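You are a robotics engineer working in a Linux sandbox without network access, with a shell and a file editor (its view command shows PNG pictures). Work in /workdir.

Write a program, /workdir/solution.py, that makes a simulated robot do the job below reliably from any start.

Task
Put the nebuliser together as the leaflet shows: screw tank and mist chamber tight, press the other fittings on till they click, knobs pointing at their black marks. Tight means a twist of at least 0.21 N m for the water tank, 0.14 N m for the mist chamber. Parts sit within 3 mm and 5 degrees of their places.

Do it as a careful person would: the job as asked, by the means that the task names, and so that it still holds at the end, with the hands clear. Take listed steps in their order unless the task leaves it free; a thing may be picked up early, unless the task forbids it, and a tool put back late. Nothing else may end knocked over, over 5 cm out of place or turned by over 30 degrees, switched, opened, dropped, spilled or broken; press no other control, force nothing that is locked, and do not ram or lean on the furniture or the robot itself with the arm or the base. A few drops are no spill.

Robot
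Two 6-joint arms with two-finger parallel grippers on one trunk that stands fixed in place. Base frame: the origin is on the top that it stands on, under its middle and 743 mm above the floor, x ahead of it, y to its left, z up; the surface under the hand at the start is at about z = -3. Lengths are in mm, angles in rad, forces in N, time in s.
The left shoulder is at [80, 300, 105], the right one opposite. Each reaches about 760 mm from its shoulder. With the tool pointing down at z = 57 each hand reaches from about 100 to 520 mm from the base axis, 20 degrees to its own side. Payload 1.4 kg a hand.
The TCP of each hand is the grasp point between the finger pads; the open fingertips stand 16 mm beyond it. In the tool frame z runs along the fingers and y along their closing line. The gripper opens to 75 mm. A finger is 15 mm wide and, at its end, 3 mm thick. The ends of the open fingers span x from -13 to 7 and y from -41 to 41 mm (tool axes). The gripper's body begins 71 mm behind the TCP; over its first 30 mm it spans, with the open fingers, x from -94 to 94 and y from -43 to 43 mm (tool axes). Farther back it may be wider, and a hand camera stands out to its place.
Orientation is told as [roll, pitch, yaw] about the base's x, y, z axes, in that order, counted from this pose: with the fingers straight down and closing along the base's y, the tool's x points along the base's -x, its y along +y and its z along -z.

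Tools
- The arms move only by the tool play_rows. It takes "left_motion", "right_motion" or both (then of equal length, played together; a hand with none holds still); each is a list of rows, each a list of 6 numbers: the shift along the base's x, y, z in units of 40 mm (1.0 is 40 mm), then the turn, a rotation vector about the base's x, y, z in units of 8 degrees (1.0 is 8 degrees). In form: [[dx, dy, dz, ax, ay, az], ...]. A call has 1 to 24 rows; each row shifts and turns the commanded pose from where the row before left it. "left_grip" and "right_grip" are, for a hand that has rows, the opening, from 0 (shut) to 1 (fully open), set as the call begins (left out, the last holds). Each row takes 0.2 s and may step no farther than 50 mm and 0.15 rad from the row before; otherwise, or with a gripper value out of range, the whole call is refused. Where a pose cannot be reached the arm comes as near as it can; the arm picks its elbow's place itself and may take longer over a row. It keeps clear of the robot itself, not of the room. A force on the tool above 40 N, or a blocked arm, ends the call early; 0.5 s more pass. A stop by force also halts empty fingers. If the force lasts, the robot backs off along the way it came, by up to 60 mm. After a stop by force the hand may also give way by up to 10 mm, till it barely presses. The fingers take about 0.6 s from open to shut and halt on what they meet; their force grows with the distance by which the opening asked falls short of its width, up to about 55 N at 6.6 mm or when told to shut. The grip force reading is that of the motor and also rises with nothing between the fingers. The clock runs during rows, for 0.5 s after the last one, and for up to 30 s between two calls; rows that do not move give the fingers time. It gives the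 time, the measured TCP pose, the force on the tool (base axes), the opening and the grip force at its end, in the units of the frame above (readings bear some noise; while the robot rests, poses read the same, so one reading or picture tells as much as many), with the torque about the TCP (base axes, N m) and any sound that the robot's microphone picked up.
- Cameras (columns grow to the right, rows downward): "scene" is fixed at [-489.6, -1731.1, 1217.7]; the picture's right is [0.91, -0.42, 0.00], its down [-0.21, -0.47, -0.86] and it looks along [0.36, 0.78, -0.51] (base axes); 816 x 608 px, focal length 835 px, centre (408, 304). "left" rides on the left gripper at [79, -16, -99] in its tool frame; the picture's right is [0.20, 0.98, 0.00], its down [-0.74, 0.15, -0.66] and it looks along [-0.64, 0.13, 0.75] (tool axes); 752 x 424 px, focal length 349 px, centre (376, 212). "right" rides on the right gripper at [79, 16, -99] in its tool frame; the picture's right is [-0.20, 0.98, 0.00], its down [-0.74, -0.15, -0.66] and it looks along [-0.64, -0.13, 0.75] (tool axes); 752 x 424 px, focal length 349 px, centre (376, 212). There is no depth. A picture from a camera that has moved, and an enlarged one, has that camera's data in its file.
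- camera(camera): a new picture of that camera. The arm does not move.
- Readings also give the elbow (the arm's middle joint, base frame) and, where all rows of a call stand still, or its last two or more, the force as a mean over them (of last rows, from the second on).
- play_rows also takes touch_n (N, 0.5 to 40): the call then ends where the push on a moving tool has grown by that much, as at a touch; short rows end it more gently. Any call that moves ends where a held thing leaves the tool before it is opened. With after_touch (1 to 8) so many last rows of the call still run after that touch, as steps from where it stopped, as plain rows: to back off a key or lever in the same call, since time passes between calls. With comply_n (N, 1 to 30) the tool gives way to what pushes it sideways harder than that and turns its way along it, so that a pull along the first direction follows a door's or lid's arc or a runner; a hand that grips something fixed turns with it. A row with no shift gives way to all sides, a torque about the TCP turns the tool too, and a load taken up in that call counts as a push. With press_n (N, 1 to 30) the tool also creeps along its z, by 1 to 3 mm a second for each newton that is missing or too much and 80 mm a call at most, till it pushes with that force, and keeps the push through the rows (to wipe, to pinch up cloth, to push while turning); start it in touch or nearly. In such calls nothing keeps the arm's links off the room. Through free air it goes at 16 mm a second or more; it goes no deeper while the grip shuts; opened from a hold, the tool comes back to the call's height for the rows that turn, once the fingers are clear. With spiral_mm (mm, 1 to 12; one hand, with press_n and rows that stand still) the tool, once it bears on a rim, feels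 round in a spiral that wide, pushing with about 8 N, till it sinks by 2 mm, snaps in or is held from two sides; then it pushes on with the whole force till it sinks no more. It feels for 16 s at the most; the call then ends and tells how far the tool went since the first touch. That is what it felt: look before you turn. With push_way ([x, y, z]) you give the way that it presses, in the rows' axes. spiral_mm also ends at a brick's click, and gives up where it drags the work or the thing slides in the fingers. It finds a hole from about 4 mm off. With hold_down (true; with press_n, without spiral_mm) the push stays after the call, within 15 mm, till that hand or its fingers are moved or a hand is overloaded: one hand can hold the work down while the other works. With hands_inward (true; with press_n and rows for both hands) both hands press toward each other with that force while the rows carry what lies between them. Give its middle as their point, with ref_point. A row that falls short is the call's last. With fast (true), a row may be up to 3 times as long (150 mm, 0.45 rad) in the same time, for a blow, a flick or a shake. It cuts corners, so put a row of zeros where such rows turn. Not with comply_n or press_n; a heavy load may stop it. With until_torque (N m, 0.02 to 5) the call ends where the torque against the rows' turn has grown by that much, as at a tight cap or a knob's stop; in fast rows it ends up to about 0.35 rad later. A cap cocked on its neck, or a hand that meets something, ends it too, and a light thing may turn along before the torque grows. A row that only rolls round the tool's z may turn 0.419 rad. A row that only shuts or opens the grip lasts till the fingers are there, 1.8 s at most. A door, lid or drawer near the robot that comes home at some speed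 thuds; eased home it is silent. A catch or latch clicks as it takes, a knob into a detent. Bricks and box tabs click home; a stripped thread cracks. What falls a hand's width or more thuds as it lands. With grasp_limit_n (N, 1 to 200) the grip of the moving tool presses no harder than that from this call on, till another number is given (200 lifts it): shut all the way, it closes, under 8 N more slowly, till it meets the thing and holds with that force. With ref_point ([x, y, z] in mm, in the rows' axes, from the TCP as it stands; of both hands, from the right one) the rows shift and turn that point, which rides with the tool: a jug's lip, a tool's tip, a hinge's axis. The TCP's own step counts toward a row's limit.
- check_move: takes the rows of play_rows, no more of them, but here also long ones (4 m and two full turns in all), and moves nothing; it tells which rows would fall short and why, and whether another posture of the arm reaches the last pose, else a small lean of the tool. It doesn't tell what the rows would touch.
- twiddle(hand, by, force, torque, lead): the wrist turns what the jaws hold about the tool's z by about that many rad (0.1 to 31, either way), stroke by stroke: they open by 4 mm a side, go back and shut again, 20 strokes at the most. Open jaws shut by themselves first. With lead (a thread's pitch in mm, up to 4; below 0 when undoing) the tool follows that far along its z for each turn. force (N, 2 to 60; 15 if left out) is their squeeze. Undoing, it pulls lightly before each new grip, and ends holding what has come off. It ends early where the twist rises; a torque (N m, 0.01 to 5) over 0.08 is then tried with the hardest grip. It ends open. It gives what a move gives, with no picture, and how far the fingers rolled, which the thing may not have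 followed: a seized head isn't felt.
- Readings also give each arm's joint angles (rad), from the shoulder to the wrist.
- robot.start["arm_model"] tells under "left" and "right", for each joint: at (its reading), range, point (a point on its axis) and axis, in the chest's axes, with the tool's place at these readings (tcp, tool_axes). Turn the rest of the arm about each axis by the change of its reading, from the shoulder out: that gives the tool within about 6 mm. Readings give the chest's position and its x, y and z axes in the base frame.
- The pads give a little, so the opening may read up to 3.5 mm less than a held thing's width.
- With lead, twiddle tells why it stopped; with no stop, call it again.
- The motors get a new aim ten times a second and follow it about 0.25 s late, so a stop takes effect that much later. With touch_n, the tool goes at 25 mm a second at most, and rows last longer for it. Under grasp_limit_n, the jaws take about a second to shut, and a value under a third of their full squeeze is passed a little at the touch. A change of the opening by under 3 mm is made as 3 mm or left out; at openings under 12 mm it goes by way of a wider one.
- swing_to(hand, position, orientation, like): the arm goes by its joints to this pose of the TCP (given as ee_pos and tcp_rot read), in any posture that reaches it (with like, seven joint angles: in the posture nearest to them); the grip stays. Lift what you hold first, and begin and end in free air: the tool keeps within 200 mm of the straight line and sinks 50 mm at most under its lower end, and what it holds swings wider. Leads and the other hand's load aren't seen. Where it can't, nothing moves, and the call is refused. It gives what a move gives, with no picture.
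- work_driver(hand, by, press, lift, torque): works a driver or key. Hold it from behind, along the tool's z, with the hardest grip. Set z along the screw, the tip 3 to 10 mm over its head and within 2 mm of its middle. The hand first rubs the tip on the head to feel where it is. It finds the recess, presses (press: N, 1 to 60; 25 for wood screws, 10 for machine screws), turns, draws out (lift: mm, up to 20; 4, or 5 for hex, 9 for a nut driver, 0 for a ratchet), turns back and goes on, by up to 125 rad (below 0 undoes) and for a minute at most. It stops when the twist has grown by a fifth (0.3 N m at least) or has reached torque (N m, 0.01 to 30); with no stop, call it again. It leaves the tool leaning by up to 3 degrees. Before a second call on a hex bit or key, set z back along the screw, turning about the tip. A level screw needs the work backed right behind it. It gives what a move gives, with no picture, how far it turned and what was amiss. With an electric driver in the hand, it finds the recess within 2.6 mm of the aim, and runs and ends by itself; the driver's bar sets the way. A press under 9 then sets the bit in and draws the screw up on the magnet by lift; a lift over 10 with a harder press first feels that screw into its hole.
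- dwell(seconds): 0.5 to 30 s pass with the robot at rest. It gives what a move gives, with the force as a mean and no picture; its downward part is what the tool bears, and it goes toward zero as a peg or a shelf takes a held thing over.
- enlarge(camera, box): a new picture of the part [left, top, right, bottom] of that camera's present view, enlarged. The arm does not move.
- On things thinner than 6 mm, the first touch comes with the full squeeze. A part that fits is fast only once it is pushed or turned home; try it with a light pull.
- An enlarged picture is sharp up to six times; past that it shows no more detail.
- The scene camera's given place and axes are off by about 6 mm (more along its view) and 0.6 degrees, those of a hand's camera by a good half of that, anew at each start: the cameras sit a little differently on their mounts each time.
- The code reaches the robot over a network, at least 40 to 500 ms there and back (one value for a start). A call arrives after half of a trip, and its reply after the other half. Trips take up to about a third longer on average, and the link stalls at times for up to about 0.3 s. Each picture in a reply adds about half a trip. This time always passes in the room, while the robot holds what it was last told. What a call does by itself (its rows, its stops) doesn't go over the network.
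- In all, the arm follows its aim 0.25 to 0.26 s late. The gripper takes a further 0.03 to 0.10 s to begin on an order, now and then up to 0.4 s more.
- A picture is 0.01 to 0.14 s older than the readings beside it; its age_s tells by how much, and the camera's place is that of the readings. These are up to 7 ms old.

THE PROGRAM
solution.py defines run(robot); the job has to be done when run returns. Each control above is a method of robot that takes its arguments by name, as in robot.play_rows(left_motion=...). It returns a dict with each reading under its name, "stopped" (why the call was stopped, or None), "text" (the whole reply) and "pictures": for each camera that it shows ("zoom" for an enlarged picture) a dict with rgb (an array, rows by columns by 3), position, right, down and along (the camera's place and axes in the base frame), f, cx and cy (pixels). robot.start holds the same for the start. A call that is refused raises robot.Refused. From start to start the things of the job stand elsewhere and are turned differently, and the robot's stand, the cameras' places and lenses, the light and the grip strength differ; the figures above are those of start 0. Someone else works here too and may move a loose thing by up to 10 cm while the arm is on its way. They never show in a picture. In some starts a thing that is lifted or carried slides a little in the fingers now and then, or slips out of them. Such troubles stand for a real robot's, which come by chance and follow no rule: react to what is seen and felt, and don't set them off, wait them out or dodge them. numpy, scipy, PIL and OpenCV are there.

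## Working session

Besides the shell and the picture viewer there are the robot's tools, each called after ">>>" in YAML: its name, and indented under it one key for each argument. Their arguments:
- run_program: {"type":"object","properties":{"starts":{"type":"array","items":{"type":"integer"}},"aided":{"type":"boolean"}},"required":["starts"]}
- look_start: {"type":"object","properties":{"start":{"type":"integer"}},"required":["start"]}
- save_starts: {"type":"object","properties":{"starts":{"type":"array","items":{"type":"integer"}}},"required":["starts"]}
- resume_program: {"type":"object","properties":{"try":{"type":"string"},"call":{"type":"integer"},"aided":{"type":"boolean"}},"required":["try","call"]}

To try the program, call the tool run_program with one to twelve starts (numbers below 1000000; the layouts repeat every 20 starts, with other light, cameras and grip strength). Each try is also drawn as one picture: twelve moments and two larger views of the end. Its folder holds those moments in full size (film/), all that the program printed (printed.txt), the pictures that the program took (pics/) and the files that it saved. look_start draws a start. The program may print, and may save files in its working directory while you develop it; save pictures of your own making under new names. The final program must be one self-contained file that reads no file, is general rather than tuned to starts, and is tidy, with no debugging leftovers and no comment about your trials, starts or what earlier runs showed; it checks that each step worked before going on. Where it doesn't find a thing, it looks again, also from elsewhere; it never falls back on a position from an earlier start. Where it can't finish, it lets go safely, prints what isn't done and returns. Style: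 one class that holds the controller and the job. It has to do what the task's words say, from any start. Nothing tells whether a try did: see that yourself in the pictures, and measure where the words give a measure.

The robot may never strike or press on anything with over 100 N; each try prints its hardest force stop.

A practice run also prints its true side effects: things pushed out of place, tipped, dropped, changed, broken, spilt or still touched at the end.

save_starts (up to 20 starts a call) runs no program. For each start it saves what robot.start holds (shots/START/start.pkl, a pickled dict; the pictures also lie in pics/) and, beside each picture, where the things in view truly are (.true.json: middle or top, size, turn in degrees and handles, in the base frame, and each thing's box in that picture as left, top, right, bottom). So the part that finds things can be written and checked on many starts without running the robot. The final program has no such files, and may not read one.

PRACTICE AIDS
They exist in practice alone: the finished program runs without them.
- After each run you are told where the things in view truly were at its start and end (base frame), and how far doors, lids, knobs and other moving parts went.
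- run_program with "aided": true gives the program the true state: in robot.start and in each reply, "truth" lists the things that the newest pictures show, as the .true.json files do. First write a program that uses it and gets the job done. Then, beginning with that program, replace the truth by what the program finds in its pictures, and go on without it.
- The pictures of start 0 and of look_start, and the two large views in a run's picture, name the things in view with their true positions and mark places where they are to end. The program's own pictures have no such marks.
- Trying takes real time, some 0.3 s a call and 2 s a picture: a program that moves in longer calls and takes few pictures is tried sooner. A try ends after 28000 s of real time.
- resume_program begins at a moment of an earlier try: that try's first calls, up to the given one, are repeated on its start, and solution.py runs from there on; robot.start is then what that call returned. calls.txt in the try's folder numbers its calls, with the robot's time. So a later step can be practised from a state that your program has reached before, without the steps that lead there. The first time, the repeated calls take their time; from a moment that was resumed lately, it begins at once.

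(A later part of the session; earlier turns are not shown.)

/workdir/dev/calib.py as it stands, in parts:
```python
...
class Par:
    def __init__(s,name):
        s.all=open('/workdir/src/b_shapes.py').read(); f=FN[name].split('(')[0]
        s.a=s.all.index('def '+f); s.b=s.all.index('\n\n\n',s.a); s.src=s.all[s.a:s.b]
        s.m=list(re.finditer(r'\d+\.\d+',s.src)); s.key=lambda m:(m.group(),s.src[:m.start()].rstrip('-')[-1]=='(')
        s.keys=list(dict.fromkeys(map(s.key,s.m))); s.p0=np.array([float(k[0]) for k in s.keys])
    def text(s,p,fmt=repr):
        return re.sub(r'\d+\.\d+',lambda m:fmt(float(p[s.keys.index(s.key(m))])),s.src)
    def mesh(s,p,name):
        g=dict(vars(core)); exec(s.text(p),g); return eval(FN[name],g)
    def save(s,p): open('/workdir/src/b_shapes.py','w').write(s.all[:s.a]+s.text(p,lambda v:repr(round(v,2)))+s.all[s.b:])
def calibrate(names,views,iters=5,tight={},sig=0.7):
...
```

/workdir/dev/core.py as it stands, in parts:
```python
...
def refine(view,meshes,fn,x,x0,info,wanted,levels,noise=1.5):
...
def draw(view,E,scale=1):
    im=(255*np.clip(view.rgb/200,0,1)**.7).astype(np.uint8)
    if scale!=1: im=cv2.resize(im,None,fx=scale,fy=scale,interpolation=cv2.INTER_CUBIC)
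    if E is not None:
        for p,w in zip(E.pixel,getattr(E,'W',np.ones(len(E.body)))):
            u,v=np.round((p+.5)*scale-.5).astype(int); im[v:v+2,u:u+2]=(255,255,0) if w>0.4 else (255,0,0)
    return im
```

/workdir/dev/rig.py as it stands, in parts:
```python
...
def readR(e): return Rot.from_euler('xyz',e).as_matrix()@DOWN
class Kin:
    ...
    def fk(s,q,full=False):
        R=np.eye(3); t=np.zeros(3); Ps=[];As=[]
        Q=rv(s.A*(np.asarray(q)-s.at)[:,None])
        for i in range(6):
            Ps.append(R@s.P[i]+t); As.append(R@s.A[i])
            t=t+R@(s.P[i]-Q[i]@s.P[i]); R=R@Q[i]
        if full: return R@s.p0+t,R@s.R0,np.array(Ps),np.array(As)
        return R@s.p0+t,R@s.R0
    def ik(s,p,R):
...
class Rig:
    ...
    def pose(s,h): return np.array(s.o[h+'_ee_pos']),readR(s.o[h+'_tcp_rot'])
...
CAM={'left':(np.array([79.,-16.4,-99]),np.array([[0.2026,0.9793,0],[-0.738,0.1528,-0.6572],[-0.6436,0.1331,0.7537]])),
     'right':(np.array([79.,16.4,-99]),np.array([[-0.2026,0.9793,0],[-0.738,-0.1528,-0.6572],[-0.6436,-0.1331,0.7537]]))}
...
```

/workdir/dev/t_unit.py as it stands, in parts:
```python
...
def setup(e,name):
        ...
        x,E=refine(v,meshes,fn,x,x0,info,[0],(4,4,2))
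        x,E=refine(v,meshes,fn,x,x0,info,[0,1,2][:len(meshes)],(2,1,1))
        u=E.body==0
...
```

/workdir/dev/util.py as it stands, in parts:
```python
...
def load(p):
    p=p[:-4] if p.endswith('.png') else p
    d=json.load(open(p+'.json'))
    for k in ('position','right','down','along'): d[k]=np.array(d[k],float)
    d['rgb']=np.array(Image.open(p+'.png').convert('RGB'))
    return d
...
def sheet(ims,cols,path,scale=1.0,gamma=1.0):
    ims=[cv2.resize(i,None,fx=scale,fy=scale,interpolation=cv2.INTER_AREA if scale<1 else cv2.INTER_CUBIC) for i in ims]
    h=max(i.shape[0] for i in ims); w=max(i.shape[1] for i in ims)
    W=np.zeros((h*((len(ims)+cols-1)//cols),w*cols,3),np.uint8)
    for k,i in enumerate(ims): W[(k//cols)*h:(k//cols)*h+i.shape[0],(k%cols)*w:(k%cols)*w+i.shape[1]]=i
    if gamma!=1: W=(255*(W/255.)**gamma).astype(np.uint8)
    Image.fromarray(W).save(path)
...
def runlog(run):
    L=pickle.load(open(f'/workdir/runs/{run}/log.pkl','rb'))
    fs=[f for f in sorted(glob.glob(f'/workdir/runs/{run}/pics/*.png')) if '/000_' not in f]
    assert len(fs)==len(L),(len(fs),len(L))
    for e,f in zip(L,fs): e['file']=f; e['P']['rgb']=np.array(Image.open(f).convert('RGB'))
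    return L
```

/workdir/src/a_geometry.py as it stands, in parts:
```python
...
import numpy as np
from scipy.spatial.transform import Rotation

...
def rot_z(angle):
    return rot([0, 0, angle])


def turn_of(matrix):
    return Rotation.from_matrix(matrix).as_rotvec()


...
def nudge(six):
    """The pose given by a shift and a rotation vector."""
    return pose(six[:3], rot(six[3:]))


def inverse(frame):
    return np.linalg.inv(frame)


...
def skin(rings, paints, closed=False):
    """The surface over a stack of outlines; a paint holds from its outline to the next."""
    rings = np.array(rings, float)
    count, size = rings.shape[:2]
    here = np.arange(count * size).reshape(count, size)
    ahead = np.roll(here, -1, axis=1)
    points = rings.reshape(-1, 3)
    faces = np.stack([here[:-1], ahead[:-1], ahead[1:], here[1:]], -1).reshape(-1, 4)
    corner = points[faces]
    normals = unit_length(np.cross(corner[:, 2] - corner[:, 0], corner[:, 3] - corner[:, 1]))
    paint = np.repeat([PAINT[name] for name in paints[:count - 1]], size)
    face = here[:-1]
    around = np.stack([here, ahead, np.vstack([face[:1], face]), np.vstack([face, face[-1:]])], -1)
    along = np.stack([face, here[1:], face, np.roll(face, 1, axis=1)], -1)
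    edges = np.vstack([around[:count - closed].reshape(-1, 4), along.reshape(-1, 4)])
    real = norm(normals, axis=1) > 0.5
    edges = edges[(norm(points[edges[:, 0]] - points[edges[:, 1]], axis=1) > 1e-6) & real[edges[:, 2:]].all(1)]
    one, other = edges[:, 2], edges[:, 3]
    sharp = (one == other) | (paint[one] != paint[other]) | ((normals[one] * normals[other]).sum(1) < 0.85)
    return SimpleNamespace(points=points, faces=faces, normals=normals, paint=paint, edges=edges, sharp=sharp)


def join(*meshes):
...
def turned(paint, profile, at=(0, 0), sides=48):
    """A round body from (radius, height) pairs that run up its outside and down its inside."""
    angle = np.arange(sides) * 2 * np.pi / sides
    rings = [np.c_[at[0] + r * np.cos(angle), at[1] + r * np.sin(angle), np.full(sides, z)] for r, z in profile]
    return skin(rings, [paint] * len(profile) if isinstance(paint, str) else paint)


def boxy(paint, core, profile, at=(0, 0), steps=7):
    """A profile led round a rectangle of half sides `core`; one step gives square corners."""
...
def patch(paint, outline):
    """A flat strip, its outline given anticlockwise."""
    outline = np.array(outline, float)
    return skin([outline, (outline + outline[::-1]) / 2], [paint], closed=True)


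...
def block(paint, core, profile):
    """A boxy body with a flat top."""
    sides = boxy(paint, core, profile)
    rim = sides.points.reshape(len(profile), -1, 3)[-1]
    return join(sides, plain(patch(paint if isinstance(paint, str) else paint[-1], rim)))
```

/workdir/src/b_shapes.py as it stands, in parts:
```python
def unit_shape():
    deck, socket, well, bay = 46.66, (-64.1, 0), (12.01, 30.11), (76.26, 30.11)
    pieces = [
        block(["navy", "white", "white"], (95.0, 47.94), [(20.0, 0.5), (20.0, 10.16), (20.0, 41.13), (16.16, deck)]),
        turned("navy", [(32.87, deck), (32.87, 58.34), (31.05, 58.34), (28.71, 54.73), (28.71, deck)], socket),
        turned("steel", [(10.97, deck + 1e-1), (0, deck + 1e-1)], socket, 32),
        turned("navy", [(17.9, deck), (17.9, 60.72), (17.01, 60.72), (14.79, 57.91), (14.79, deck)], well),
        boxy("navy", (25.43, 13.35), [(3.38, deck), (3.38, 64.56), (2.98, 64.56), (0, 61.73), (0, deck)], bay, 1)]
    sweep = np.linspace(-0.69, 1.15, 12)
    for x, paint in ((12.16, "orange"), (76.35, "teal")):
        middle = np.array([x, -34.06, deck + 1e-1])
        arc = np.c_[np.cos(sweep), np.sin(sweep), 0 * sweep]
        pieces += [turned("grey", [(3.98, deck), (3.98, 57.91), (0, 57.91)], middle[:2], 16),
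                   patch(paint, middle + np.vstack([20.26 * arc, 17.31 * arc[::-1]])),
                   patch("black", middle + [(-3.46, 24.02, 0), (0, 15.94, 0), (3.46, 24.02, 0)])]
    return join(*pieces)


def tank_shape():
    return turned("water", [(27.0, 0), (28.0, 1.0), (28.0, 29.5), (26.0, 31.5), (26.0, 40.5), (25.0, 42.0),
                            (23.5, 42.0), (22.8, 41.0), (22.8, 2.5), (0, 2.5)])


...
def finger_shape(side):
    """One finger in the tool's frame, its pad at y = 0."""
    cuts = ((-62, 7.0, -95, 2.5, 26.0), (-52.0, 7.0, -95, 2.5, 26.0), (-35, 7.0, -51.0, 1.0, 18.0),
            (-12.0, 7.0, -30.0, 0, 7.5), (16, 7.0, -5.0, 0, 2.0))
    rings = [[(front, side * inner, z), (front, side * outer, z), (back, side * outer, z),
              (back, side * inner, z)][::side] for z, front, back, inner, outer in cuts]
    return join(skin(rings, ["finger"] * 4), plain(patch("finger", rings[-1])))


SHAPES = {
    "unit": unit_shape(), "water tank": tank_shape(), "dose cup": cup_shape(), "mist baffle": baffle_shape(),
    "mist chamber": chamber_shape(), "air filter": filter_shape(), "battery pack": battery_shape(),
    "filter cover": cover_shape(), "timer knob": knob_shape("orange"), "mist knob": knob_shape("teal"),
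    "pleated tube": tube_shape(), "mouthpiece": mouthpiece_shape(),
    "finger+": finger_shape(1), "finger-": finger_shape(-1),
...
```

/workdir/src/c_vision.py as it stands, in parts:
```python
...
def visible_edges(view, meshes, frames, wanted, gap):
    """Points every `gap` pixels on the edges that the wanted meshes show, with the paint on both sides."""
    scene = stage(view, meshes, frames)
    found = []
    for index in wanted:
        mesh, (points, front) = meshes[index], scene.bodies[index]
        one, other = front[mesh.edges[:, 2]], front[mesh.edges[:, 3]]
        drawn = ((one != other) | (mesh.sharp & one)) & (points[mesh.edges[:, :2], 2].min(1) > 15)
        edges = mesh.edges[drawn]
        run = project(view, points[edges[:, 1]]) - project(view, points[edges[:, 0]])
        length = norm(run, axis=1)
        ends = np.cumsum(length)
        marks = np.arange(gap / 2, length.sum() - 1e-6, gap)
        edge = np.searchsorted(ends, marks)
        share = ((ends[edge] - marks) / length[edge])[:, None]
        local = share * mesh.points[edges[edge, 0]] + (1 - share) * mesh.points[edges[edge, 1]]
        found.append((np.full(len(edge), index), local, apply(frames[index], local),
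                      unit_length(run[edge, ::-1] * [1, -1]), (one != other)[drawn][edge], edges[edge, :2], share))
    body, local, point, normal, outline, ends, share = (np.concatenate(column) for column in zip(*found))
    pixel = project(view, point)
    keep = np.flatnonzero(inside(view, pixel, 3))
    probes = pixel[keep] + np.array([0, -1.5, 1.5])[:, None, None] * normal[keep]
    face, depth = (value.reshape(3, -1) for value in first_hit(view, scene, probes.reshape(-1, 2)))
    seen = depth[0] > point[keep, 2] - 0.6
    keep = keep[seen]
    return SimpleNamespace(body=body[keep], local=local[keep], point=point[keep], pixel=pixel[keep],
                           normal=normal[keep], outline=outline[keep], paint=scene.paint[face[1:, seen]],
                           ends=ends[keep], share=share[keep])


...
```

```bash
cd /workdir && python3 - <<'EOF'
s=open('src/b_shapes.py').read()
a=s.index('def unit_shape'); b=s.index('def tank_shape')
s=s[:a]+'''def unit_shape():
    deck, socket, well, bay = 50, (-64, 0), (12, 30), (76, 30)
    pieces = [
        block(["navy", "navy", "white", "white"], (95, 48),
              [(19.75, 3.8), (19.75, 13.5), (19.7, 13.6), (19.7, 44.5), (15.9, deck)]),
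        turned("navy", [(32.8, deck), (32.8, 61.7), (31.0, 61.7), (28.6, 58.1), (28.6, deck)], socket),
        turned("steel", [(11.0, deck + 1e-1), (0, deck + 1e-1)], socket, 32),
        turned("navy", [(17.85, deck), (17.85, 64.0), (17.0, 64.0), (14.75, 61.2), (14.75, deck)], well),
        boxy("navy", (25.4, 13.35), [(3.35, deck), (3.35, 67.9), (2.9, 67.9), (0, 65.0), (0, deck)], bay, 1)]
    sweep = np.linspace(-0.69, 1.15, 12)
    for x, paint in ((12, "orange"), (76, "teal")):
        middle = np.array([x, -34, deck + 1e-1])
        arc = np.c_[np.cos(sweep), np.sin(sweep), 0 * sweep]
        pieces += [turned("grey", [(4.0, deck), (4.0, 61.0), (3.2, 62.0), (0, 62.0)], middle[:2], 16),
                   patch(paint, middle + np.vstack([20.2 * arc, 17.3 * arc[::-1]])),
                   patch("black", middle + [(-3.46, 24.0, 0), (0, 15.94, 0), (3.46, 24.0, 0)])]
    return join(*pieces)


'''+s[b:]
a=s.index('    cuts = '); b=s.index('    rings = [[(front')
s=s[:a]+'''    cuts = ((-62, 7, -95, 2.5, 26.0), (-54.0, 7, -95, 2.5, 26.0), (-38, 7, -56.0, 1.0, 18.0),
            (-13.0, 7, -32.0, 0.1, 7.5), (16, 7, -4.5, 0, 2.0))
'''+s[b:]
open('src/b_shapes.py','w').write(s)
EOF
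cd dev && python3 t_unit.py >/dev/null && sed -i "s/views,9,{.*})/views,7)/" calib.py && cat >> calib.py <<'EOF'
    SHAPES['unit']=P.mesh(p,'unit')
    hv=[V for V in views if len(V['meshes'])>1]
    for V in hv: V['idx']=[1,2]
    P,p=calibrate(['finger+','finger-'],hv,7,sig=1.5)
    print(P.text(p,lambda v:'%.2f'%v)); P.save(p)
    print(np.array([V['x'][6:9] for V in hv[::5]]).round(1).tolist())
EOF
python3 calib.py | grep -v 'return\|np.c_\|middle = '
```

```text
unit 2 102 [0.651 0.526]
unit 6 102 [0.651 0.494]
def unit_shape():
    deck, socket, well, bay = 50, (-64, 0), (12, 30), (76, 30)
    pieces = [
        block(["navy", "navy", "white", "white"], (95, 48),
              [(19.43, 3.22), (19.43, 13.26), (19.93, 13.74), (19.93, 44.61), (16.00, deck)]),
        turned("navy", [(32.67, deck), (32.67, 62.24), (31.63, 62.24), (28.66, 58.13), (28.66, deck)], socket),
        turned("steel", [(10.95, deck + 1e-1), (0, deck + 1e-1)], socket, 32),
        turned("navy", [(17.85, deck), (17.85, 64.09), (17.00, 64.09), (14.78, 61.26), (14.78, deck)], well),
        boxy("navy", (25.39, 13.34), [(3.38, deck), (3.38, 67.79), (3.13, 67.79), (0, 65.07), (0, deck)], bay, 1)]
    sweep = np.linspace(-0.68, 1.15, 12)
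    for x, paint in ((12, "orange"), (76, "teal")):
        pieces += [turned("grey", [(3.92, deck), (3.92, 61.09), (4.10, 61.37), (0, 61.37)], middle[:2], 16),
                   patch(paint, middle + np.vstack([20.33 * arc, 17.38 * arc[::-1]])),
                   patch("black", middle + [(-3.48, 23.99, 0), (0, 15.92, 0), (3.48, 23.99, 0)])]
finger+ 2 100 [0.613 0.38 ]
finger+ 6 100 [0.621 0.362]
def finger_shape(side):
    """One finger in the tool's frame, its pad at y = 0."""
    cuts = ((-62, 7, -95, 3.90, 27.26), (-57.17, 7, -95, 3.90, 27.26), (-38, 7, -52.94, 2.76, 19.23),
            (-10.32, 7, -28.86, 0.96, 7.63), (16, 7, -4.84, 0, 2.94))
    rings = [[(front, side * inner, z), (front, side * outer, z), (back, side * outer, z),
              (back, side * inner, z)][::side] for z, front, back, inner, outer in cuts]
[[-0.4, -3.5, 4.5], [-0.4, -3.4, 4.4], [-0.1, -3.5, 5.2], [-0.2, -3.7, 4.8], [-0.9, -3.6, 5.0], [2.6, -0.5, 6.8], [1.6, -0.7, 6.2], [2.3, -0.5, 6.6], [2.3, -0.6, 6.8], [2.4, -0.5, 6.9], [-3.4, 2.2, -5.3], [0.1, 1.5, 6.4], [-3.1, 2.2, -5.7], [-1.0, 2.0, 1.6], [-3.3, 1.8, -5.4], [-1.8, 4.5, -14.1], [3.4, 1.9, 3.7], [3.9, 1.7, 3.9], [3.4, 1.7, 3.9], [4.0, 1.7, 3.7]]
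```

```bash
cd /workdir/dev && sed -i 's/\[(3.92, deck), (3.92, 61.09), (4.1, 61.37), (0, 61.37)\]/[(3.95, deck), (3.95, 61.4), (0, 61.4)]/' ../src/b_shapes.py && sed -i 's/\[:len(meshes)\],(2,1,1))/[:len(meshes)],(2,2,1,1,1))/' t_unit.py && python3 t_unit.py >/dev/null && cat > t_kin.py <<'EOF'
from util import runlog,pickle
from core import *
from t_unit import setup
from rig import Kin,CAM,readR
from scipy.optimize import least_squares
np.set_printoptions(suppress=True,linewidth=150)
st=pickle.load(open('../shots/0/start.pkl','rb'))
def grav(k,q):
    p,R,P,A=k.fk(q,True); c=[(P[1]+P[2])/2,(P[2]+P[3])/2,(P[3]+P[4])/2,(P[4]+P[5])/2,p+R@[-44,0,-85]]; m=[1.2,.9,.45,.4,.8]
    return np.array([sum(A[j]@np.cross(c[i]-P[j],[0,0,-9.81*m[i]]) for i in range(5) if i+1>=j)/1000 for j in range(6)])
for run in ('006_start2','006_start9'):
    L=runlog(run); X=pickle.load(open(f'fit_{run}_unit.pkl','rb')); D=[]
    for i,x in X.items():
        e=L[i]; h=e['cam']
        if h=='scene' or e['tag']=='full': continue
        v,m,fn,s=setup(e,'unit'); C=inverse(fn(x)[0]@np.diag([1/s]*3+[1])); k=Kin(st,h)
        q=np.array(e['o'][h+'_joint angles'])[[0,1,3,4,5,6]]; qp=np.array(L[i-1]['o'][h+'_joint angles'])[[0,1,3,4,5,6]]
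        M=pose(CAM[h][0],Rotation.from_matrix(CAM[h][1].T).as_matrix())
        T=pose(*k.fk(q)); 
        D.append((h=='right',k,q,np.sign(q-qp),grav(k,q),C,M,inverse(T)@v.told,inverse(pose(e['o'][h+'_ee_pos'],readR(e['o'][h+'_tcp_rot'])))@v.told))
    for r in (0,1):
      for j in (7,8):
        a=np.array([np.r_[d[j][:3,3],np.degrees(turn_of(d[j][:3,:3]))] for d in D if d[0]==r]); print('told mount',a.mean(0).round(2),a.std(0).round(2))
    t=e['truth']['nebuliser unit']; U=pose([*t['centre'][:2],t['foot_top_z'][0]],rot_z(np.radians(t['yaw'])))
    for name,use in (('off',[1,0,0,0,0]),('off+flex',[1,1,0,0,0]),('+dir',[1,1,1,0,0]),('+gsign',[1,1,0,1,0]),('+gain',[1,1,0,0,1]),('all',[1,1,1,1,1])):
        def res(p,raw=False):
            out=[]
            for r,k,q,sg,g,C,M,_,_ in D:
                a=p[4+36*r:40+36*r].reshape(6,6)
                dq=a[0]+use[1]*a[1]*g+use[2]*a[2]*sg+use[3]*a[3]*np.tanh(g/0.1)+use[4]*a[4]*(q-k.at)
                Tm=pose(*k.fk(q+dq)); To=U@pose(p[:3],rot_z(p[3]))@C@inverse(M@nudge(a[5]))
                out.append(np.r_[To[:3,3]-Tm[:3,3],np.degrees(turn_of(To[:3,:3]@Tm[:3,:3].T))])
            out=np.array(out)
            if raw: return out
            return np.r_[(out/[.3,.3,.3,.1,.1,.1]).ravel(),p/np.r_[.3,.3,.3,.005,np.tile(np.r_[[.03]*6,[.01]*6,[.01]*6,[.01]*6,[.02]*6,3,3,4,.005,.005,.005],2)]]
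        S=least_squares(res,np.zeros(76),loss='soft_l1',max_nfev=12,x_scale='jac')
        print(run,name,(1.48*np.median(abs(res(S.x,True)),0)).round(2),round(S.cost))
    print(S.x[:4].round(3))
    for r in (0,1):
        a=S.x[4+36*r:40+36*r].reshape(6,6); print((a[:5]*1000).round(1).tolist(),a[5].round(3))
print(np.array([d[4] for d in D]).mean(0).round(2),np.array([d[4] for d in D]).std(0).round(2))
EOF
python3 t_kin.py
```

```text
told mount [ 79.09 -17.67 -97.82 -34.34 -27.97  74.68] [0.26 0.28 0.24 0.07 0.06 0.04]
told mount [ 79.1  -17.57 -97.86 -34.36 -27.95  74.67] [0.24 0.26 0.21 0.04 0.06 0.06]
told mount [ 79.78  16.85 -99.45 -29.5  -36.24  96.83] [0.36 0.29 0.21 0.07 0.06 0.07]
told mount [ 79.76  16.83 -99.46 -29.48 -36.24  96.83] [0.27 0.24 0.14 0.06 0.06 0.05]
006_start2 off [0.79 0.86 0.84 0.21 0.27 0.13] 426
006_start2 off+flex [0.62 0.52 0.72 0.21 0.22 0.1 ] 335
006_start2 +dir [0.61 0.59 0.68 0.2  0.21 0.15] 388
006_start2 +gsign [0.54 0.46 0.76 0.2  0.21 0.11] 332
006_start2 +gain [0.76 0.58 0.81 0.25 0.24 0.25] 421
006_start2 all [0.79 0.45 0.74 0.24 0.24 0.24] 410
[ 3.361 -1.268  0.422 -0.005]
[[14.0, -1.9, -2.8, -13.2, 22.6, 4.1], [0.0, 0.1, -0.5, -0.8, 8.2, 0.0], [-1.1, -0.2, -1.1, -2.4, -2.5, 0.0], [-0.0, -1.9, -2.8, 1.9, -0.7, 0.0], [15.2, 11.8, -5.4, -25.6, -12.7, 3.1]] [-2.11  -0.104 -1.088 -0.004  0.006  0.001]
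[[0.2, -0.6, -2.1, -2.9, 10.4, 56.8], [-0.0, -0.0, -0.3, 2.6, 4.8, -0.0], [-1.2, 0.1, 0.1, -1.0, -0.6, -0.4], [0.0, -0.6, -2.1, -0.8, 1.0, -0.1], [1.7, 7.2, 0.6, -20.9, -5.2, -2.9]] [-0.704 -0.28  -4.513 -0.001 -0.009  0.009]
told mount [ 78.67 -17.47 -98.32 -34.32 -27.93  74.57] [0.24 0.32 0.21 0.08 0.07 0.09]
told mount [ 78.64 -17.35 -98.31 -34.32 -27.91  74.58] [0.24 0.31 0.21 0.06 0.05 0.09]
told mount [ 79.77  16.88 -99.47 -29.53 -36.14  96.74] [0.18 0.2  0.2  0.09 0.06 0.06]
told mount [ 79.75  16.79 -99.45 -29.53 -36.13  96.74] [0.18 0.28 0.15 0.07 0.05 0.04]
006_start9 off [0.7  0.85 1.46 0.16 0.2  0.16] 467
006_start9 off+flex [0.75 0.8  1.68 0.28 0.43 0.17] 617
006_start9 +dir [0.54 0.72 1.21 0.17 0.16 0.14] 412
006_start9 +gsign [1.08 1.22 2.16 0.36 0.44 0.19] 720
006_start9 +gain [0.63 0.89 1.02 0.34 0.32 0.21] 482
006_start9 all [0.54 0.5  0.98 0.28 0.24 0.18] 418
[1.541 0.366 1.179 0.011]
[[-8.9, 3.8, 1.9, 4.2, -19.5, -25.0], [0.0, 0.6, 0.4, 2.1, -1.2, -0.0], [-1.5, 0.6, 1.8, -0.1, -1.4, 0.1], [0.0, 3.6, 1.8, 4.4, -0.7, -0.2], [-12.3, -3.0, 2.4, 9.9, 3.6, -2.4]] [ 2.321  1.246  4.24   0.004 -0.002  0.006]
[[17.2, -6.5, 1.1, -17.0, 25.9, 23.8], [0.0, -0.5, 0.2, 1.9, 15.4, -0.0], [-2.0, 0.2, 0.0, -1.0, 0.4, 1.3], [0.0, -6.3, 1.0, -10.6, -2.3, -0.4], [19.6, 32.7, -2.8, -24.5, -22.3, 0.8]] [-0.637 -4.88  -1.065 -0.003 -0.014  0.011]
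[ 0.    6.75  5.57  0.4  -0.03  0.  ] [0.   1.63 0.21 0.21 0.14 0.  ]
```

```bash
cd /workdir/dev && python3 - <<'EOF'
s=open('t_kin.py').read()
s=s.replace("S=least_squares(res,np.zeros(76),loss='soft_l1',max_nfev=12,x_scale='jac')","""S=SimpleNamespace(x=np.zeros(76))
        for it in range(3):
            r0=res(S.x); J=np.array([(res(S.x+1e-6*e_)-r0)/1e-6 for e_ in np.eye(76)]).T; d=np.zeros(76); w=np.ones(len(r0))
            for _ in range(10):
                d=-np.linalg.solve(J.T@(J*w[:,None]),J.T@(w*r0)); r1=r0+J@d; w[:-76]=np.repeat(1/(1+(r1[:-76].reshape(-1,6)**2).mean(1)/4),6)
            S.x=S.x+d; S.cost=(w*r1**2).sum()""").replace("for j in (7,8)","for j in ()")
open('t_kin.py','w').write(s)
EOF
python3 t_kin.py
```

```text
006_start2 off [0.67 0.65 1.06 0.24 0.28 0.14] 743
006_start2 off+flex [0.72 0.72 0.79 0.3  0.22 0.13] 677
006_start2 +dir [0.56 0.6  0.77 0.29 0.2  0.18] 641
006_start2 +gsign [0.69 0.63 0.78 0.27 0.23 0.12] 666
006_start2 +gain [0.75 0.63 0.77 0.29 0.2  0.13] 654
006_start2 all [0.56 0.52 0.78 0.26 0.21 0.17] 611
[ 1.58  -1.363  0.213 -0.016]
[[29.6, -39.7, 11.2, -40.6, 24.1, 2.9], [0.0, 5.2, 1.4, -4.1, 2.6, -0.0], [-1.2, -0.9, 0.1, -1.1, -1.8, -0.2], [0.0, -4.4, 1.2, 4.1, -1.8, -0.1], [4.9, -16.4, -12.0, -17.1, -12.8, 0.7]] [-0.974  3.991 -5.199 -0.001  0.003  0.003]
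[[0.3, -31.7, -7.7, -22.5, 14.3, 82.1], [0.0, 3.4, 4.7, 1.5, 3.8, -0.0], [-2.1, -0.0, -0.2, 0.2, -1.1, -0.1], [0.0, -3.5, -0.9, 3.4, -4.8, -0.3], [3.2, -15.6, -6.0, -20.0, -22.6, -0.6]] [-1.093  2.281 -7.564 -0.003 -0.001  0.002]
006_start9 off [0.8  0.77 1.39 0.19 0.21 0.18] 812
006_start9 off+flex [0.59 0.75 1.08 0.26 0.16 0.19] 701
006_start9 +dir [0.48 0.52 1.01 0.24 0.11 0.13] 628
006_start9 +gsign [0.64 0.83 1.12 0.26 0.16 0.19] 689
006_start9 +gain [0.73 0.53 1.17 0.29 0.13 0.17] 652
006_start9 all [0.49 0.39 1.02 0.23 0.12 0.14] 575
[1.143 0.939 0.293 0.012]
[[-17.0, 12.8, -17.4, 13.5, -20.7, -31.0], [0.0, 0.0, 1.7, -2.4, 0.2, -0.0], [-1.7, 0.2, 1.2, -0.4, -1.8, -0.8], [0.0, 1.4, -1.9, 14.1, -0.6, -0.3], [-4.3, 9.1, 9.0, 2.1, -3.8, 0.2]] [ 1.482 -2.25   7.578  0.001  0.002  0.002]
[[28.3, -52.7, 24.7, -61.8, 25.7, 38.3], [0.0, 4.0, 0.7, 9.3, 3.0, -0.0], [-2.2, 1.0, 0.6, 0.1, -2.2, -0.0], [0.0, -5.9, 2.7, 5.7, -2.3, -0.3], [7.6, -15.5, -17.6, -20.5, -18.8, -0.4]] [-2.581 -1.286 -4.956  0.001 -0.001  0.002]
[ 0.    6.75  5.57  0.4  -0.03  0.  ] [0.   1.63 0.21 0.21 0.14 0.  ]
```

```bash
cd /workdir/dev && cat > t_lens.py <<'EOF'
from util import runlog,pickle
from core import *
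from t_unit import setup
np.set_printoptions(suppress=True,linewidth=150)
for run in ('006_start2','006_start9'):
    L=runlog(run); X=pickle.load(open(f'fit_{run}_unit.pkl','rb'))
    for h in ('left','right'):
        H=np.zeros((6,6)); g=np.zeros(6); r0=[]; sd=[]
        for i,x in X.items():
            e=L[i]
            if e['cam']!=h or e['tag']!='cal': continue
            v,m,fn,s=setup(e,'unit'); info=np.diag(1/np.array([60]*3+[.5]*3+[2]*3+[.005]*3)**2)
            x2,E=refine(v,m,fn,x,x,info,[0],(2,2,1,1,1))
            sd.append(np.degrees(norm((x2-x)[3:6])))
            xy=E.point[:,:2]/E.point[:,2:]; r2=(xy**2).sum(1); rad=(xy*E.normal).sum(1)*v.f
            c=(E.pixel-[376,212])/432; 
            Jp=np.c_[rad,rad*r2,E.normal*v.f,(c*E.normal).sum(1)*(c**2).sum(1),rad*r2**2]
            W=E.W/1.5**2; A=np.linalg.inv(info+E.H); B=Jp.T@(E.J*W[:,None])
            H+=Jp.T@(Jp*W[:,None])-B@A@B.T; g+=Jp.T@(W*E.res); r0.append(np.sqrt((E.W*E.res**2).sum()/E.W.sum()))
        p=np.linalg.solve(H[:5,:5],g[:5]); print(run,h,'df,k1,cx,cy,imgk',p.round(4),np.sqrt(np.diag(np.linalg.inv(H[:5,:5]))).round(4),p@g[:5],np.round(r0,2)[:12],np.round(sd,2)[:12])
EOF
python3 t_lens.py; python3 -c "
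import pickle
print([(d['pictures']['left']['f'],d['pictures']['right']['f'],d['pictures']['scene']['f']) for d in [pickle.load(open(f'../shots/{s}/start.pkl','rb')) for s in range(8)]])"
```

```text
006_start2 left df,k1,cx,cy,imgk [ 0.0007 -0.0029 -0.0003  0.0007 -0.7849] [0.0008 0.0013 0.0005 0.0009 0.6038] 22.895026796118902 [0.48 0.47 0.46 0.51 0.54 0.49 0.5  0.51 0.48 0.49 0.48 0.52] [0.01 0.   0.01 0.   0.01 0.   0.   0.02 0.01 0.02 0.01 0.  ]
006_start2 right df,k1,cx,cy,imgk [ 0.0028 -0.0051 -0.0004  0.0012 -1.905 ] [0.001  0.0019 0.0006 0.0011 0.7124] 46.50799067398289 [0.48 0.48 0.52 0.52 0.54 0.53 0.52 0.5  0.52 0.49 0.52 0.48] [0.01 0.01 0.02 0.02 0.03 0.01 0.01 0.02 0.01 0.01 0.   0.  ]
006_start9 left df,k1,cx,cy,imgk [ 0.0019 -0.0053  0.0005 -0.0008 -1.123 ] [0.0008 0.0016 0.0005 0.001  0.503 ] 71.53671550208682 [0.52 0.52 0.54 0.48 0.51 0.5  0.53 0.49 0.48 0.47 0.47 0.52] [0.04 0.01 0.01 0.   0.01 0.01 0.01 0.01 0.02 0.01 0.01 0.  ]
006_start9 right df,k1,cx,cy,imgk [ 0.0006 -0.0048 -0.0005 -0.0034 -2.1271] [0.0009 0.002  0.0005 0.001  0.5527] 153.0436603863975 [0.48 0.44 0.45 0.48 0.46 0.46 0.46 0.49 0.47 0.5  0.49 0.52] [0.02 0.01 0.01 0.01 0.01 0.01 0.02 0.01 0.02 0.02 0.01 0.03]
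[(349.2, 349.2, 835.2), (349.2, 349.2, 835.2), (349.2, 349.2, 768.5), (349.2, 349.2, 835.2), (349.2, 349.2, 835.2), (349.2, 349.2, 835.2), (349.2, 349.2, 835.2), (349.2, 349.2, 705.6)]
```

```bash
cd /workdir/dev && cat > t_res.py <<'EOF'
from util import runlog,pickle,sheet
from core import *
from t_unit import setup
run='006_start9'; L=runlog(run); X=pickle.load(open(f'fit_{run}_unit.pkl','rb')); ims=[]
for i in (30,54):
    v,m,fn,s=setup(L[i],'unit'); info=np.diag(1/np.array([60]*3+[.5]*3+[2]*3+[.005]*3)**2)
    x,E=refine(v,m,fn,X[i],X[i],info,[0],(1,1))
    im=draw(v,None,1.25)
    for p,n,r,w in zip(E.pixel,E.normal,E.res,E.W):
        if w>.3: cv2.line(im,tuple(((p+.5)*1.25*16-8).astype(int)),tuple(((p+.5+n*r*15)*1.25*16-8).astype(int)),(255,255,0),1,cv2.LINE_AA,4)
    ims.append(im)
sheet(ims,2,'../pics/a.png')
EOF
python3 t_res.py
```

```text
(no output)
```

View /workdir/pics/a.png

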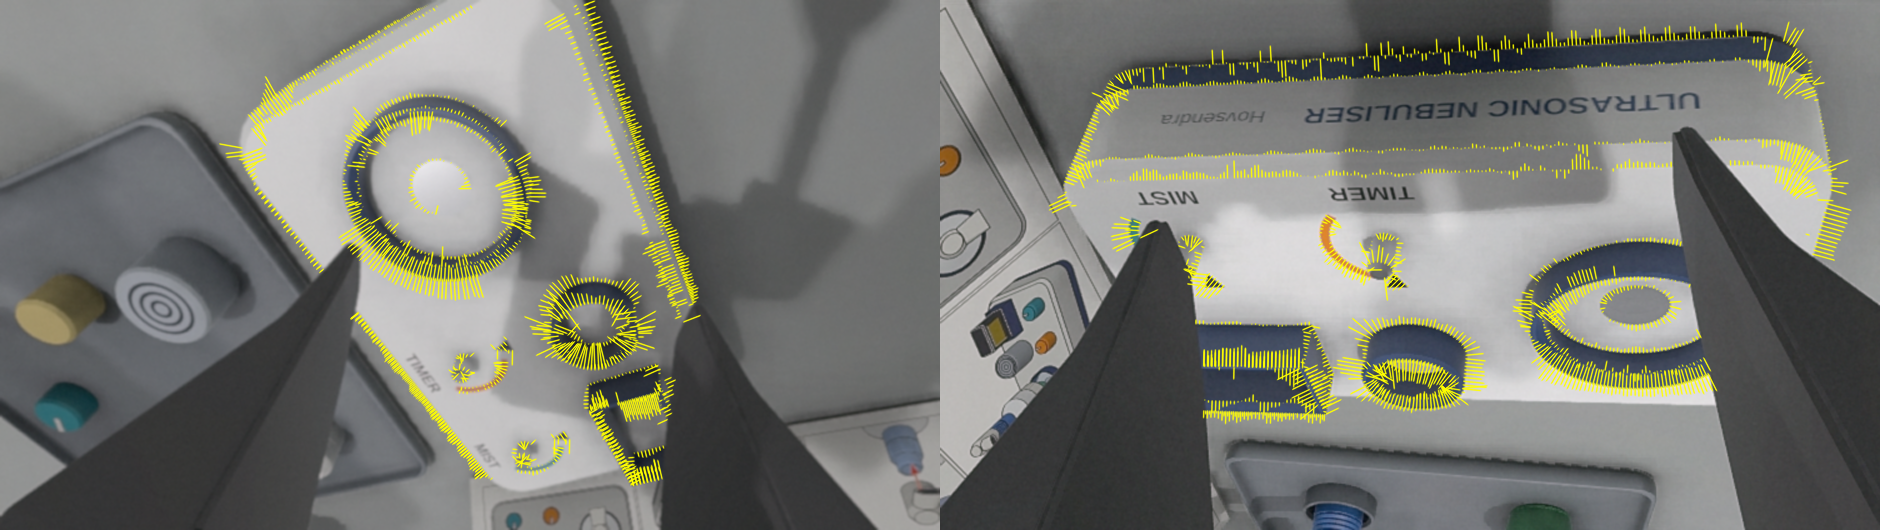

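```bash
cd /workdir && python3 - <<'EOF'
import re
s=open('src/c_vision.py').read()
s=s.replace('''    keep = keep[seen]
''','''    keep, paint = keep[seen], scene.paint[face[1:, seen]]
    bold = (paint[0] != paint[1]) & (outline[keep] | painted[keep])
    if bold.any():
        clear = bold | (cKDTree(pixel[keep[bold]]).query(pixel[keep])[0] > 4.5)
        keep, paint = keep[clear], paint[:, clear]
''').replace("paint=scene.paint[face[1:, seen]],\n","paint=paint,\n")
s=s.replace("(one != other)[drawn][edge], edges[edge, :2], share))","(one != other)[drawn][edge],\n                      (edges[edge, 2] == edges[edge, 3]) | (mesh.paint[edges[edge, 2]] != mesh.paint[edges[edge, 3]]), edges[edge, :2], share))")
s=s.replace("outline, ends, share =","outline, painted, ends, share =")
open('src/c_vision.py','w').write(s)
s=open('src/a_geometry.py').read()
s=s.replace("from scipy.spatial.transform","from scipy.spatial import cKDTree\nfrom scipy.spatial.transform")
open('src/a_geometry.py','w').write(s)
s=open('src/b_shapes.py').read()
a=s.index('        block(["navy"'); b=s.index('        turned("navy"')
s=s[:a]+'''        block(["navy", "white", "white"], (93.0, 46.0), [(21.5, 3.3), (21.9, 13.8), (21.9, 44.7), (18.0, deck)]),
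'''+s[b:]
open('src/b_shapes.py','w').write(s)
EOF
cd dev && python3 calib.py | grep -v 'return\|np.c_\|middle = \|rings\|back' && python3 t_unit.py >/dev/null && python3 t_lens.py | cut -c1-150 && python3 t_kin.py
```

```text
unit 2 102 [0.707 0.357]
unit 6 102 [0.713 0.307]
def unit_shape():
    deck, socket, well, bay = 50, (-64, 0), (12, 30), (76, 30)
    pieces = [
        block(["navy", "white", "white"], (92.98, 45.98), [(21.74, 3.87), (22.06, 14.01), (22.06, 44.74), (18.06, deck)]),
        turned("navy", [(32.79, deck), (32.79, 61.55), (30.93, 61.55), (28.62, 58.01), (28.62, deck)], socket),
        turned("steel", [(10.94, deck + 1e-1), (0, deck + 1e-1)], socket, 32),
        turned("navy", [(18.12, deck), (18.12, 63.16), (16.00, 63.16), (14.74, 61.10), (14.74, deck)], well),
        boxy("navy", (25.43, 13.37), [(3.43, deck), (3.43, 67.37), (1.59, 67.37), (0, 64.78), (0, deck)], bay, 1)]
    sweep = np.linspace(-0.68, 1.16, 12)
    for x, paint in ((12, "orange"), (76, "teal")):
        pieces += [turned("grey", [(3.95, deck), (3.95, 61.38), (0, 61.38)], middle[:2], 16),
                   patch(paint, middle + np.vstack([20.23 * arc, 17.30 * arc[::-1]])),
                   patch("black", middle + [(-3.47, 23.99, 0), (0, 16.14, 0), (3.47, 23.99, 0)])]
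finger+ 2 100 [0.602 0.38 ]
finger+ 6 100 [0.604 0.371]
def finger_shape(side):
    """One finger in the tool's frame, its pad at y = 0."""
    cuts = ((-62, 7, -95, 3.86, 26.60), (-55.28, 7, -95, 3.86, 26.60), (-38, 7, -52.98, 2.82, 19.33),
            (-9.92, 7, -28.47, 0.98, 7.54), (16, 7, -4.72, 0, 2.91))
[[-0.4, -3.3, 4.5], [-0.4, -3.2, 4.5], [-0.1, -3.3, 5.3], [-0.2, -3.5, 4.9], [-0.9, -3.4, 5.1], [2.6, -0.3, 6.9], [1.6, -0.4, 6.3], [2.3, -0.2, 6.7], [2.3, -0.4, 6.9], [-0.8, 0.7, -3.4], [-3.5, 2.4, -5.2], [-3.7, 2.3, -5.3], [-3.1, 2.5, -5.6], [-2.3, -1.7, 1.9], [-3.3, 2.1, -5.3], [4.0, 2.2, 4.3], [0.4, 2.7, -5.2], [0.8, 2.9, -5.4], [3.4, 1.9, 4.0], [4.1, 1.9, 3.8]]
006_start2 left df,k1,cx,cy,imgk [-0.0001 -0.0007  0.      0.0001  0.215 ] [0.0009 0.0014 0.0005 0.0009 0.6228] 0.31718781201026347 [0.3  0.23 0.32 0.
006_start2 right df,k1,cx,cy,imgk [-0.      0.0004 -0.     -0.0004 -0.0075] [0.001  0.0019 0.0006 0.0011 0.7235] 0.2527479818251243 [0.31 0.26 0.29 0.
006_start9 left df,k1,cx,cy,imgk [ 0.001  -0.0013 -0.0001  0.0019 -0.0415] [0.0009 0.0016 0.0005 0.001  0.5068] 5.363963520944667 [0.31 0.35 0.33 0.3 
006_start9 right df,k1,cx,cy,imgk [-0.0008  0.0003  0.0003 -0.0012 -0.2054] [0.0009 0.002  0.0005 0.001  0.5559] 2.4781101518018853 [0.3  0.24 0.25 0.
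006_start2 off [0.88 0.64 0.99 0.16 0.25 0.16] 719
006_start2 off+flex [0.74 0.76 0.76 0.3  0.16 0.16] 657
006_start2 +dir [0.62 0.59 0.7  0.28 0.13 0.16] 601
006_start2 +gsign [0.69 0.73 0.75 0.28 0.17 0.16] 645
006_start2 +gain [0.88 0.61 0.78 0.33 0.16 0.14] 625
006_start2 all [0.69 0.56 0.66 0.23 0.14 0.15] 567
[ 1.757 -1.461  0.167 -0.013]
[[34.7, -35.9, 9.9, -43.7, 23.1, 4.0], [0.0, 5.0, 1.9, -4.0, 2.5, -0.0], [-1.3, -1.3, 0.1, -0.6, -2.1, -0.0], [0.0, -4.0, 1.1, 4.0, -0.7, -0.2], [-3.3, -15.1, -12.4, -17.0, -11.2, -1.1]] [-1.34   4.217 -5.931 -0.001  0.004  0.004]
[[4.0, -29.2, -19.0, -20.1, 15.0, 79.1], [0.0, 3.1, 6.4, -2.0, 3.2, -0.0], [-2.3, 0.1, -0.1, -0.1, -1.3, -0.4], [0.0, -3.2, -2.1, 4.9, -3.4, -0.2], [0.3, -14.5, -5.5, -16.8, -20.7, -0.3]] [-1.657  1.907 -6.977 -0.002 -0.001  0.003]
006_start9 off [0.69 0.89 1.6  0.18 0.22 0.19] 787
006_start9 off+flex [0.63 0.8  1.18 0.21 0.12 0.18] 687
006_start9 +dir [0.45 0.61 1.16 0.22 0.11 0.14] 617
006_start9 +gsign [0.66 0.76 1.22 0.2  0.15 0.19] 673
006_start9 +gain [0.64 0.6  1.2  0.2  0.16 0.17] 622
006_start9 all [0.47 0.44 1.1  0.17 0.13 0.14] 546
[1.243 0.937 0.209 0.013]
[[-12.9, 9.1, -33.1, 10.8, -19.5, -29.2], [0.0, 0.3, 5.1, -2.4, 0.3, -0.0], [-1.4, 0.5, 1.3, -0.6, -1.8, -0.4], [0.0, 1.0, -3.7, 16.1, -0.4, -0.4], [-8.2, 2.1, 3.6, 3.2, -4.0, -1.0]] [ 1.572 -2.118  7.798  0.002  0.002  0.002]
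[[28.1, -46.6, 36.0, -62.6, 24.9, 37.0], [0.0, 3.1, -1.3, 9.2, 2.7, -0.0], [-2.1, 1.3, 0.8, -0.0, -2.0, 0.2], [0.0, -5.2, 4.0, 4.7, -2.1, -0.4], [7.2, -17.8, -22.1, -24.4, -16.1, -0.7]] [-2.564 -1.255 -4.847  0.001 -0.001  0.002]
[ 0.    6.75  5.57  0.4  -0.03  0.  ] [0.   1.63 0.21 0.21 0.14 0.  ]
```

```bash
cd /workdir/dev && cat > t_kin2.py <<'EOF'
exec(open('t_kin.py').read().split("    for r in (0,1):")[0].replace("for run in ('006_start2','006_start9'):","def load(run):")+"    return D,e\n")
def Jq(k,q):
    p,R,P,A=k.fk(q,True); return p,R,np.vstack([np.cross(A,p-P).T,A.T]),P
def skew(v): return np.cross(np.eye(3),v)
for run in ('006_start2','006_start9'):
    D,e=load(run); t=e['truth']['nebuliser unit']; U=pose([*t['centre'][:2],t['foot_top_z'][0]],rot_z(np.radians(t['yaw'])))
    for r in (0,1):
        d=[x for x in D if x[0]==r]; o=np.zeros(16)
        for it in range(3):
            Y=[];F={}
            for _,k,q,sg,g,C,M,_,_ in d:
                p,R,J,P=Jq(k,q+o[:6]); To=pose(o[12:15])@U@pose([0,0,0],rot_z(o[15]))@C@inverse(M)@inverse(nudge(o[6:12]))
                Y.append(np.r_[To[:3,3]-p,turn_of(To[:3,:3]@R.T)]); Z3=np.zeros((3,3)); I=np.eye(3)
                about=lambda c:np.vstack([np.cross(I,p-c).T,I])
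                f=dict(off=np.c_[J*.03,np.block([[R*4,Z3],[np.zeros((3,3)),R*.006]]),-np.r_[I,Z3]*.4,-about(U[:3,3])[:,2:]*.005],
                  flex=J*g*.01,dir=J*sg*.003,gs=J*np.tanh(g/.1)*.01,gain=J*(q-k.at)*.03,quad=J*(q-k.at)**2*.03,cub=J*(q-k.at)**3*.03,
                  base=np.c_[np.r_[I,Z3]*3,about(P[0])*.01],scale=np.r_[(U@C)[:3,3]-U[:3,3],0,0,0][:,None]*.003,
                  links=np.hstack([about(c)*.005 for c in P[1:4]]+[np.r_[P[i+1]-P[i],0,0,0][:,None]*.005 for i in (1,2,3)]))
                for n,v in f.items(): F.setdefault(n,[]).append(v)
            Y=np.array(Y); W=1/np.array([.3]*3+[.0015]*3)
            def fit(names):
                A=np.concatenate([np.array(F[n]) for n in names],2); A2=(A*W[:,None]).reshape(-1,A.shape[2]); y=(Y*W).ravel()
                pr=np.zeros(A.shape[2]); pr[:16]=o/np.r_[[.03]*6,4,4,4,[.006]*3,.4,.4,.4,.005]
                x=np.linalg.solve(A2.T@A2+np.eye(A.shape[2]),A2.T@y-pr); rs=Y-A@x
                return x,rs,((rs*W)**2).sum()+((x+pr)**2).sum()
            if it<2: o+=fit(['off'])[0]*np.r_[[.03]*6,4,4,4,[.006]*3,.4,.4,.4,.005]
        use=['off']; line=[round(fit(use)[2])]
        for _ in range(5):
            b=min((n for n in F if n not in use),key=lambda n:fit(use+[n])[2]); use.append(b); line+=[b,round(fit(use)[2])]
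        x,rs,_=fit(use); print(run,r,line,rs.std(0)[:3].round(2),np.degrees(rs.std(0)[3:]).round(2)); print('   ',x[16:].round(1).tolist())
EOF
python3 t_kin2.py
```

```text
006_start2 0 [973, 'base', 426, 'dir', 284, 'gs', 201, 'cub', 183, 'gain', 171] [0.24 0.33 0.31] [0.08 0.11 0.08]
    [-3.1, -0.3, -0.1, 0.5, -1.3, -0.0, -0.7, 0.1, 0.1, 0.0, -0.6, -0.2, 0.0, 0.0, 0.0, 0.4, -0.3, -0.0, -0.1, 0.1, 0.1, 0.2, -0.1, -0.0, 0.2, -0.2, -0.2, -0.3, -0.3, 0.0]
006_start2 1 [641, 'links', 367, 'dir', 210, 'flex', 159, 'quad', 148, 'gain', 133] [0.36 0.28 0.16] [0.09 0.06 0.06]
    [0.5, -1.8, 0.0, -1.2, -0.6, 0.3, -0.9, -0.3, -0.1, -1.0, -0.7, -0.1, -0.7, -0.1, 0.0, -0.1, -0.5, -0.1, 0.0, 0.2, 0.1, 0.8, -0.0, -0.0, 0.1, -0.0, -0.1, -0.9, 0.0, -0.0, -0.2, -0.1, 0.1, -0.6, -0.1, -0.0]
006_start9 0 [852, 'base', 392, 'dir', 210, 'gs', 159, 'links', 147, 'flex', 143] [0.26 0.35 0.19] [0.09 0.07 0.09]
    [1.3, 0.0, -1.1, 0.5, -0.8, 0.2, -0.7, -0.1, 0.3, -0.1, -0.5, -0.2, 0.0, 0.0, 0.0, 1.4, 0.1, -0.0, 0.2, -0.5, 0.2, 0.0, -0.5, -0.7, -0.4, 0.3, 1.0, 0.3, 0.3, -0.3, 0.0, 0.0, -0.0, 0.5, 0.5, -0.0]
006_start9 1 [1239, 'base', 349, 'dir', 254, 'gs', 211, 'gain', 191, 'links', 178] [0.41 0.33 0.23] [0.06 0.08 0.1 ]
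    [-2.6, -1.3, -0.8, 0.3, -1.6, 0.2, -0.5, -0.0, 0.1, -0.0, -0.5, -0.2, 0.0, 0.1, -0.1, 0.9, 0.2, 0.0, -0.2, 0.1, -0.2, -0.5, -0.0, -0.0, 0.1, -0.6, 0.0, -0.6, -0.3, 0.3, -0.1, 0.8, -0.9, -0.2, 0.7, -0.5]
```

```bash
cd /workdir
cd dev && cat > t_stiff.py <<'EOF'
from util import runlog,pickle
from rig import *
np.set_printoptions(suppress=True,linewidth=150)
st=pickle.load(open('../shots/0/start.pkl','rb'))
for run in ('006_start2','006_start9'):
  L=pickle.load(open(f'../runs/{run}/log.pkl','rb'))
  for h in ('left','right'):
    k=Kin(st,h); T=[];E=[];S=[];qp=None
    for e in L:
        if e['cam']!=h or e['tag']=='full': continue
        q=np.array(e['o'][h+'_joint angles'])[[0,1,3,4,5,6]]; p,R,P,A=k.fk(q,True); J=np.vstack([np.cross(A,p-P).T/1000,A.T])
        if qp is not None:
            T.append(J.T@np.r_[e['o'][h+'_force'],e['o'][h+'_torque']]); E.append(q-k.ik(*e['cmd'][h])); S.append(np.sign(q-qp))
        qp=q
    T,E,S=map(np.array,(T,E,S))
    print(run,h,'K',[round(np.polyfit(E[:,j],T[:,j],1)[0].item(),1) for j in range(6)],'corr',[round(np.corrcoef(E[:,j],T[:,j])[0,1].item(),2) for j in range(6)])
    print('   err mean',(E.mean(0)*1e3).round(1),'sd',(E.std(0)*1e3).round(1),'tau mean',T.mean(0).round(2),'sd',T.std(0).round(2))
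    print('   band',[round(1e3*np.polyfit(S[:,j],E[:,j],1)[0].item(),1) for j in range(6)])
EOF
python3 t_stiff.py
```

```text
006_start2 left K [50.8, -46.6, 135.1, -93.1, 0.4, 10.8] corr [0.63, -0.76, 0.91, -0.69, 0.02, 0.54]
   err mean [ 1.4 -4.2  3.5  0.6 -1.4  1.3] sd [ 4.2 11.5 12.2  8.6  8.9  8.3] tau mean [ 0.    0.17  0.35  0.24 -0.   -0.01] sd [0.34 0.71 1.81 1.16 0.21 0.17]
   band [-2.9, -8.6, -7.1, -5.2, -5.9, -6.3]
006_start2 right K [-0.5, -8.2, 16.6, -8.5, -1.1, -0.0] corr [-0.05, -0.35, 0.35, -0.31, -0.31, -0.01]
   err mean [ -60.1  -22.8   23.2   31.5  -29.2 -267. ] sd [ 38.5  29.3  40.5  43.9  46.3 157.6] tau mean [-0.04  0.25  0.5   0.34 -0.01 -0.02] sd [0.41 0.69 1.91 1.23 0.17 0.2 ]
   band [-3.8, -15.2, -18.2, -14.4, -13.3, 27.6]
006_start9 left K [25.5, -40.5, 134.4, -103.2, -3.7, 12.6] corr [0.51, -0.76, 0.74, -0.69, -0.25, 0.51]
   err mean [ 4.2  3.2 -1.6 -0.3  0.8  4.1] sd [ 7.6 13.5 12.  10.2 11.5  9.3] tau mean [ 0.02  0.19  0.23  0.18 -0.01 -0.02] sd [0.38 0.72 2.18 1.52 0.17 0.23]
   band [-6.2, -11.3, -7.7, -6.0, -9.5, -8.0]
006_start9 right K [28.9, -50.1, 153.4, -64.1, -0.5, 11.7] corr [0.54, -0.75, 0.86, -0.54, -0.03, 0.55]
   err mean [ 1.8 -0.6  4.5 -2.4 -1.4 -2.2] sd [ 6.2 11.6 11.4 10.5  9.5  8.6] tau mean [ 0.03  0.08  0.06  0.07 -0.02  0.01] sd [0.34 0.78 2.03 1.25 0.16 0.18]
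   band [-4.7, -7.8, -8.4, -7.7, -7.2, -6.7]
```

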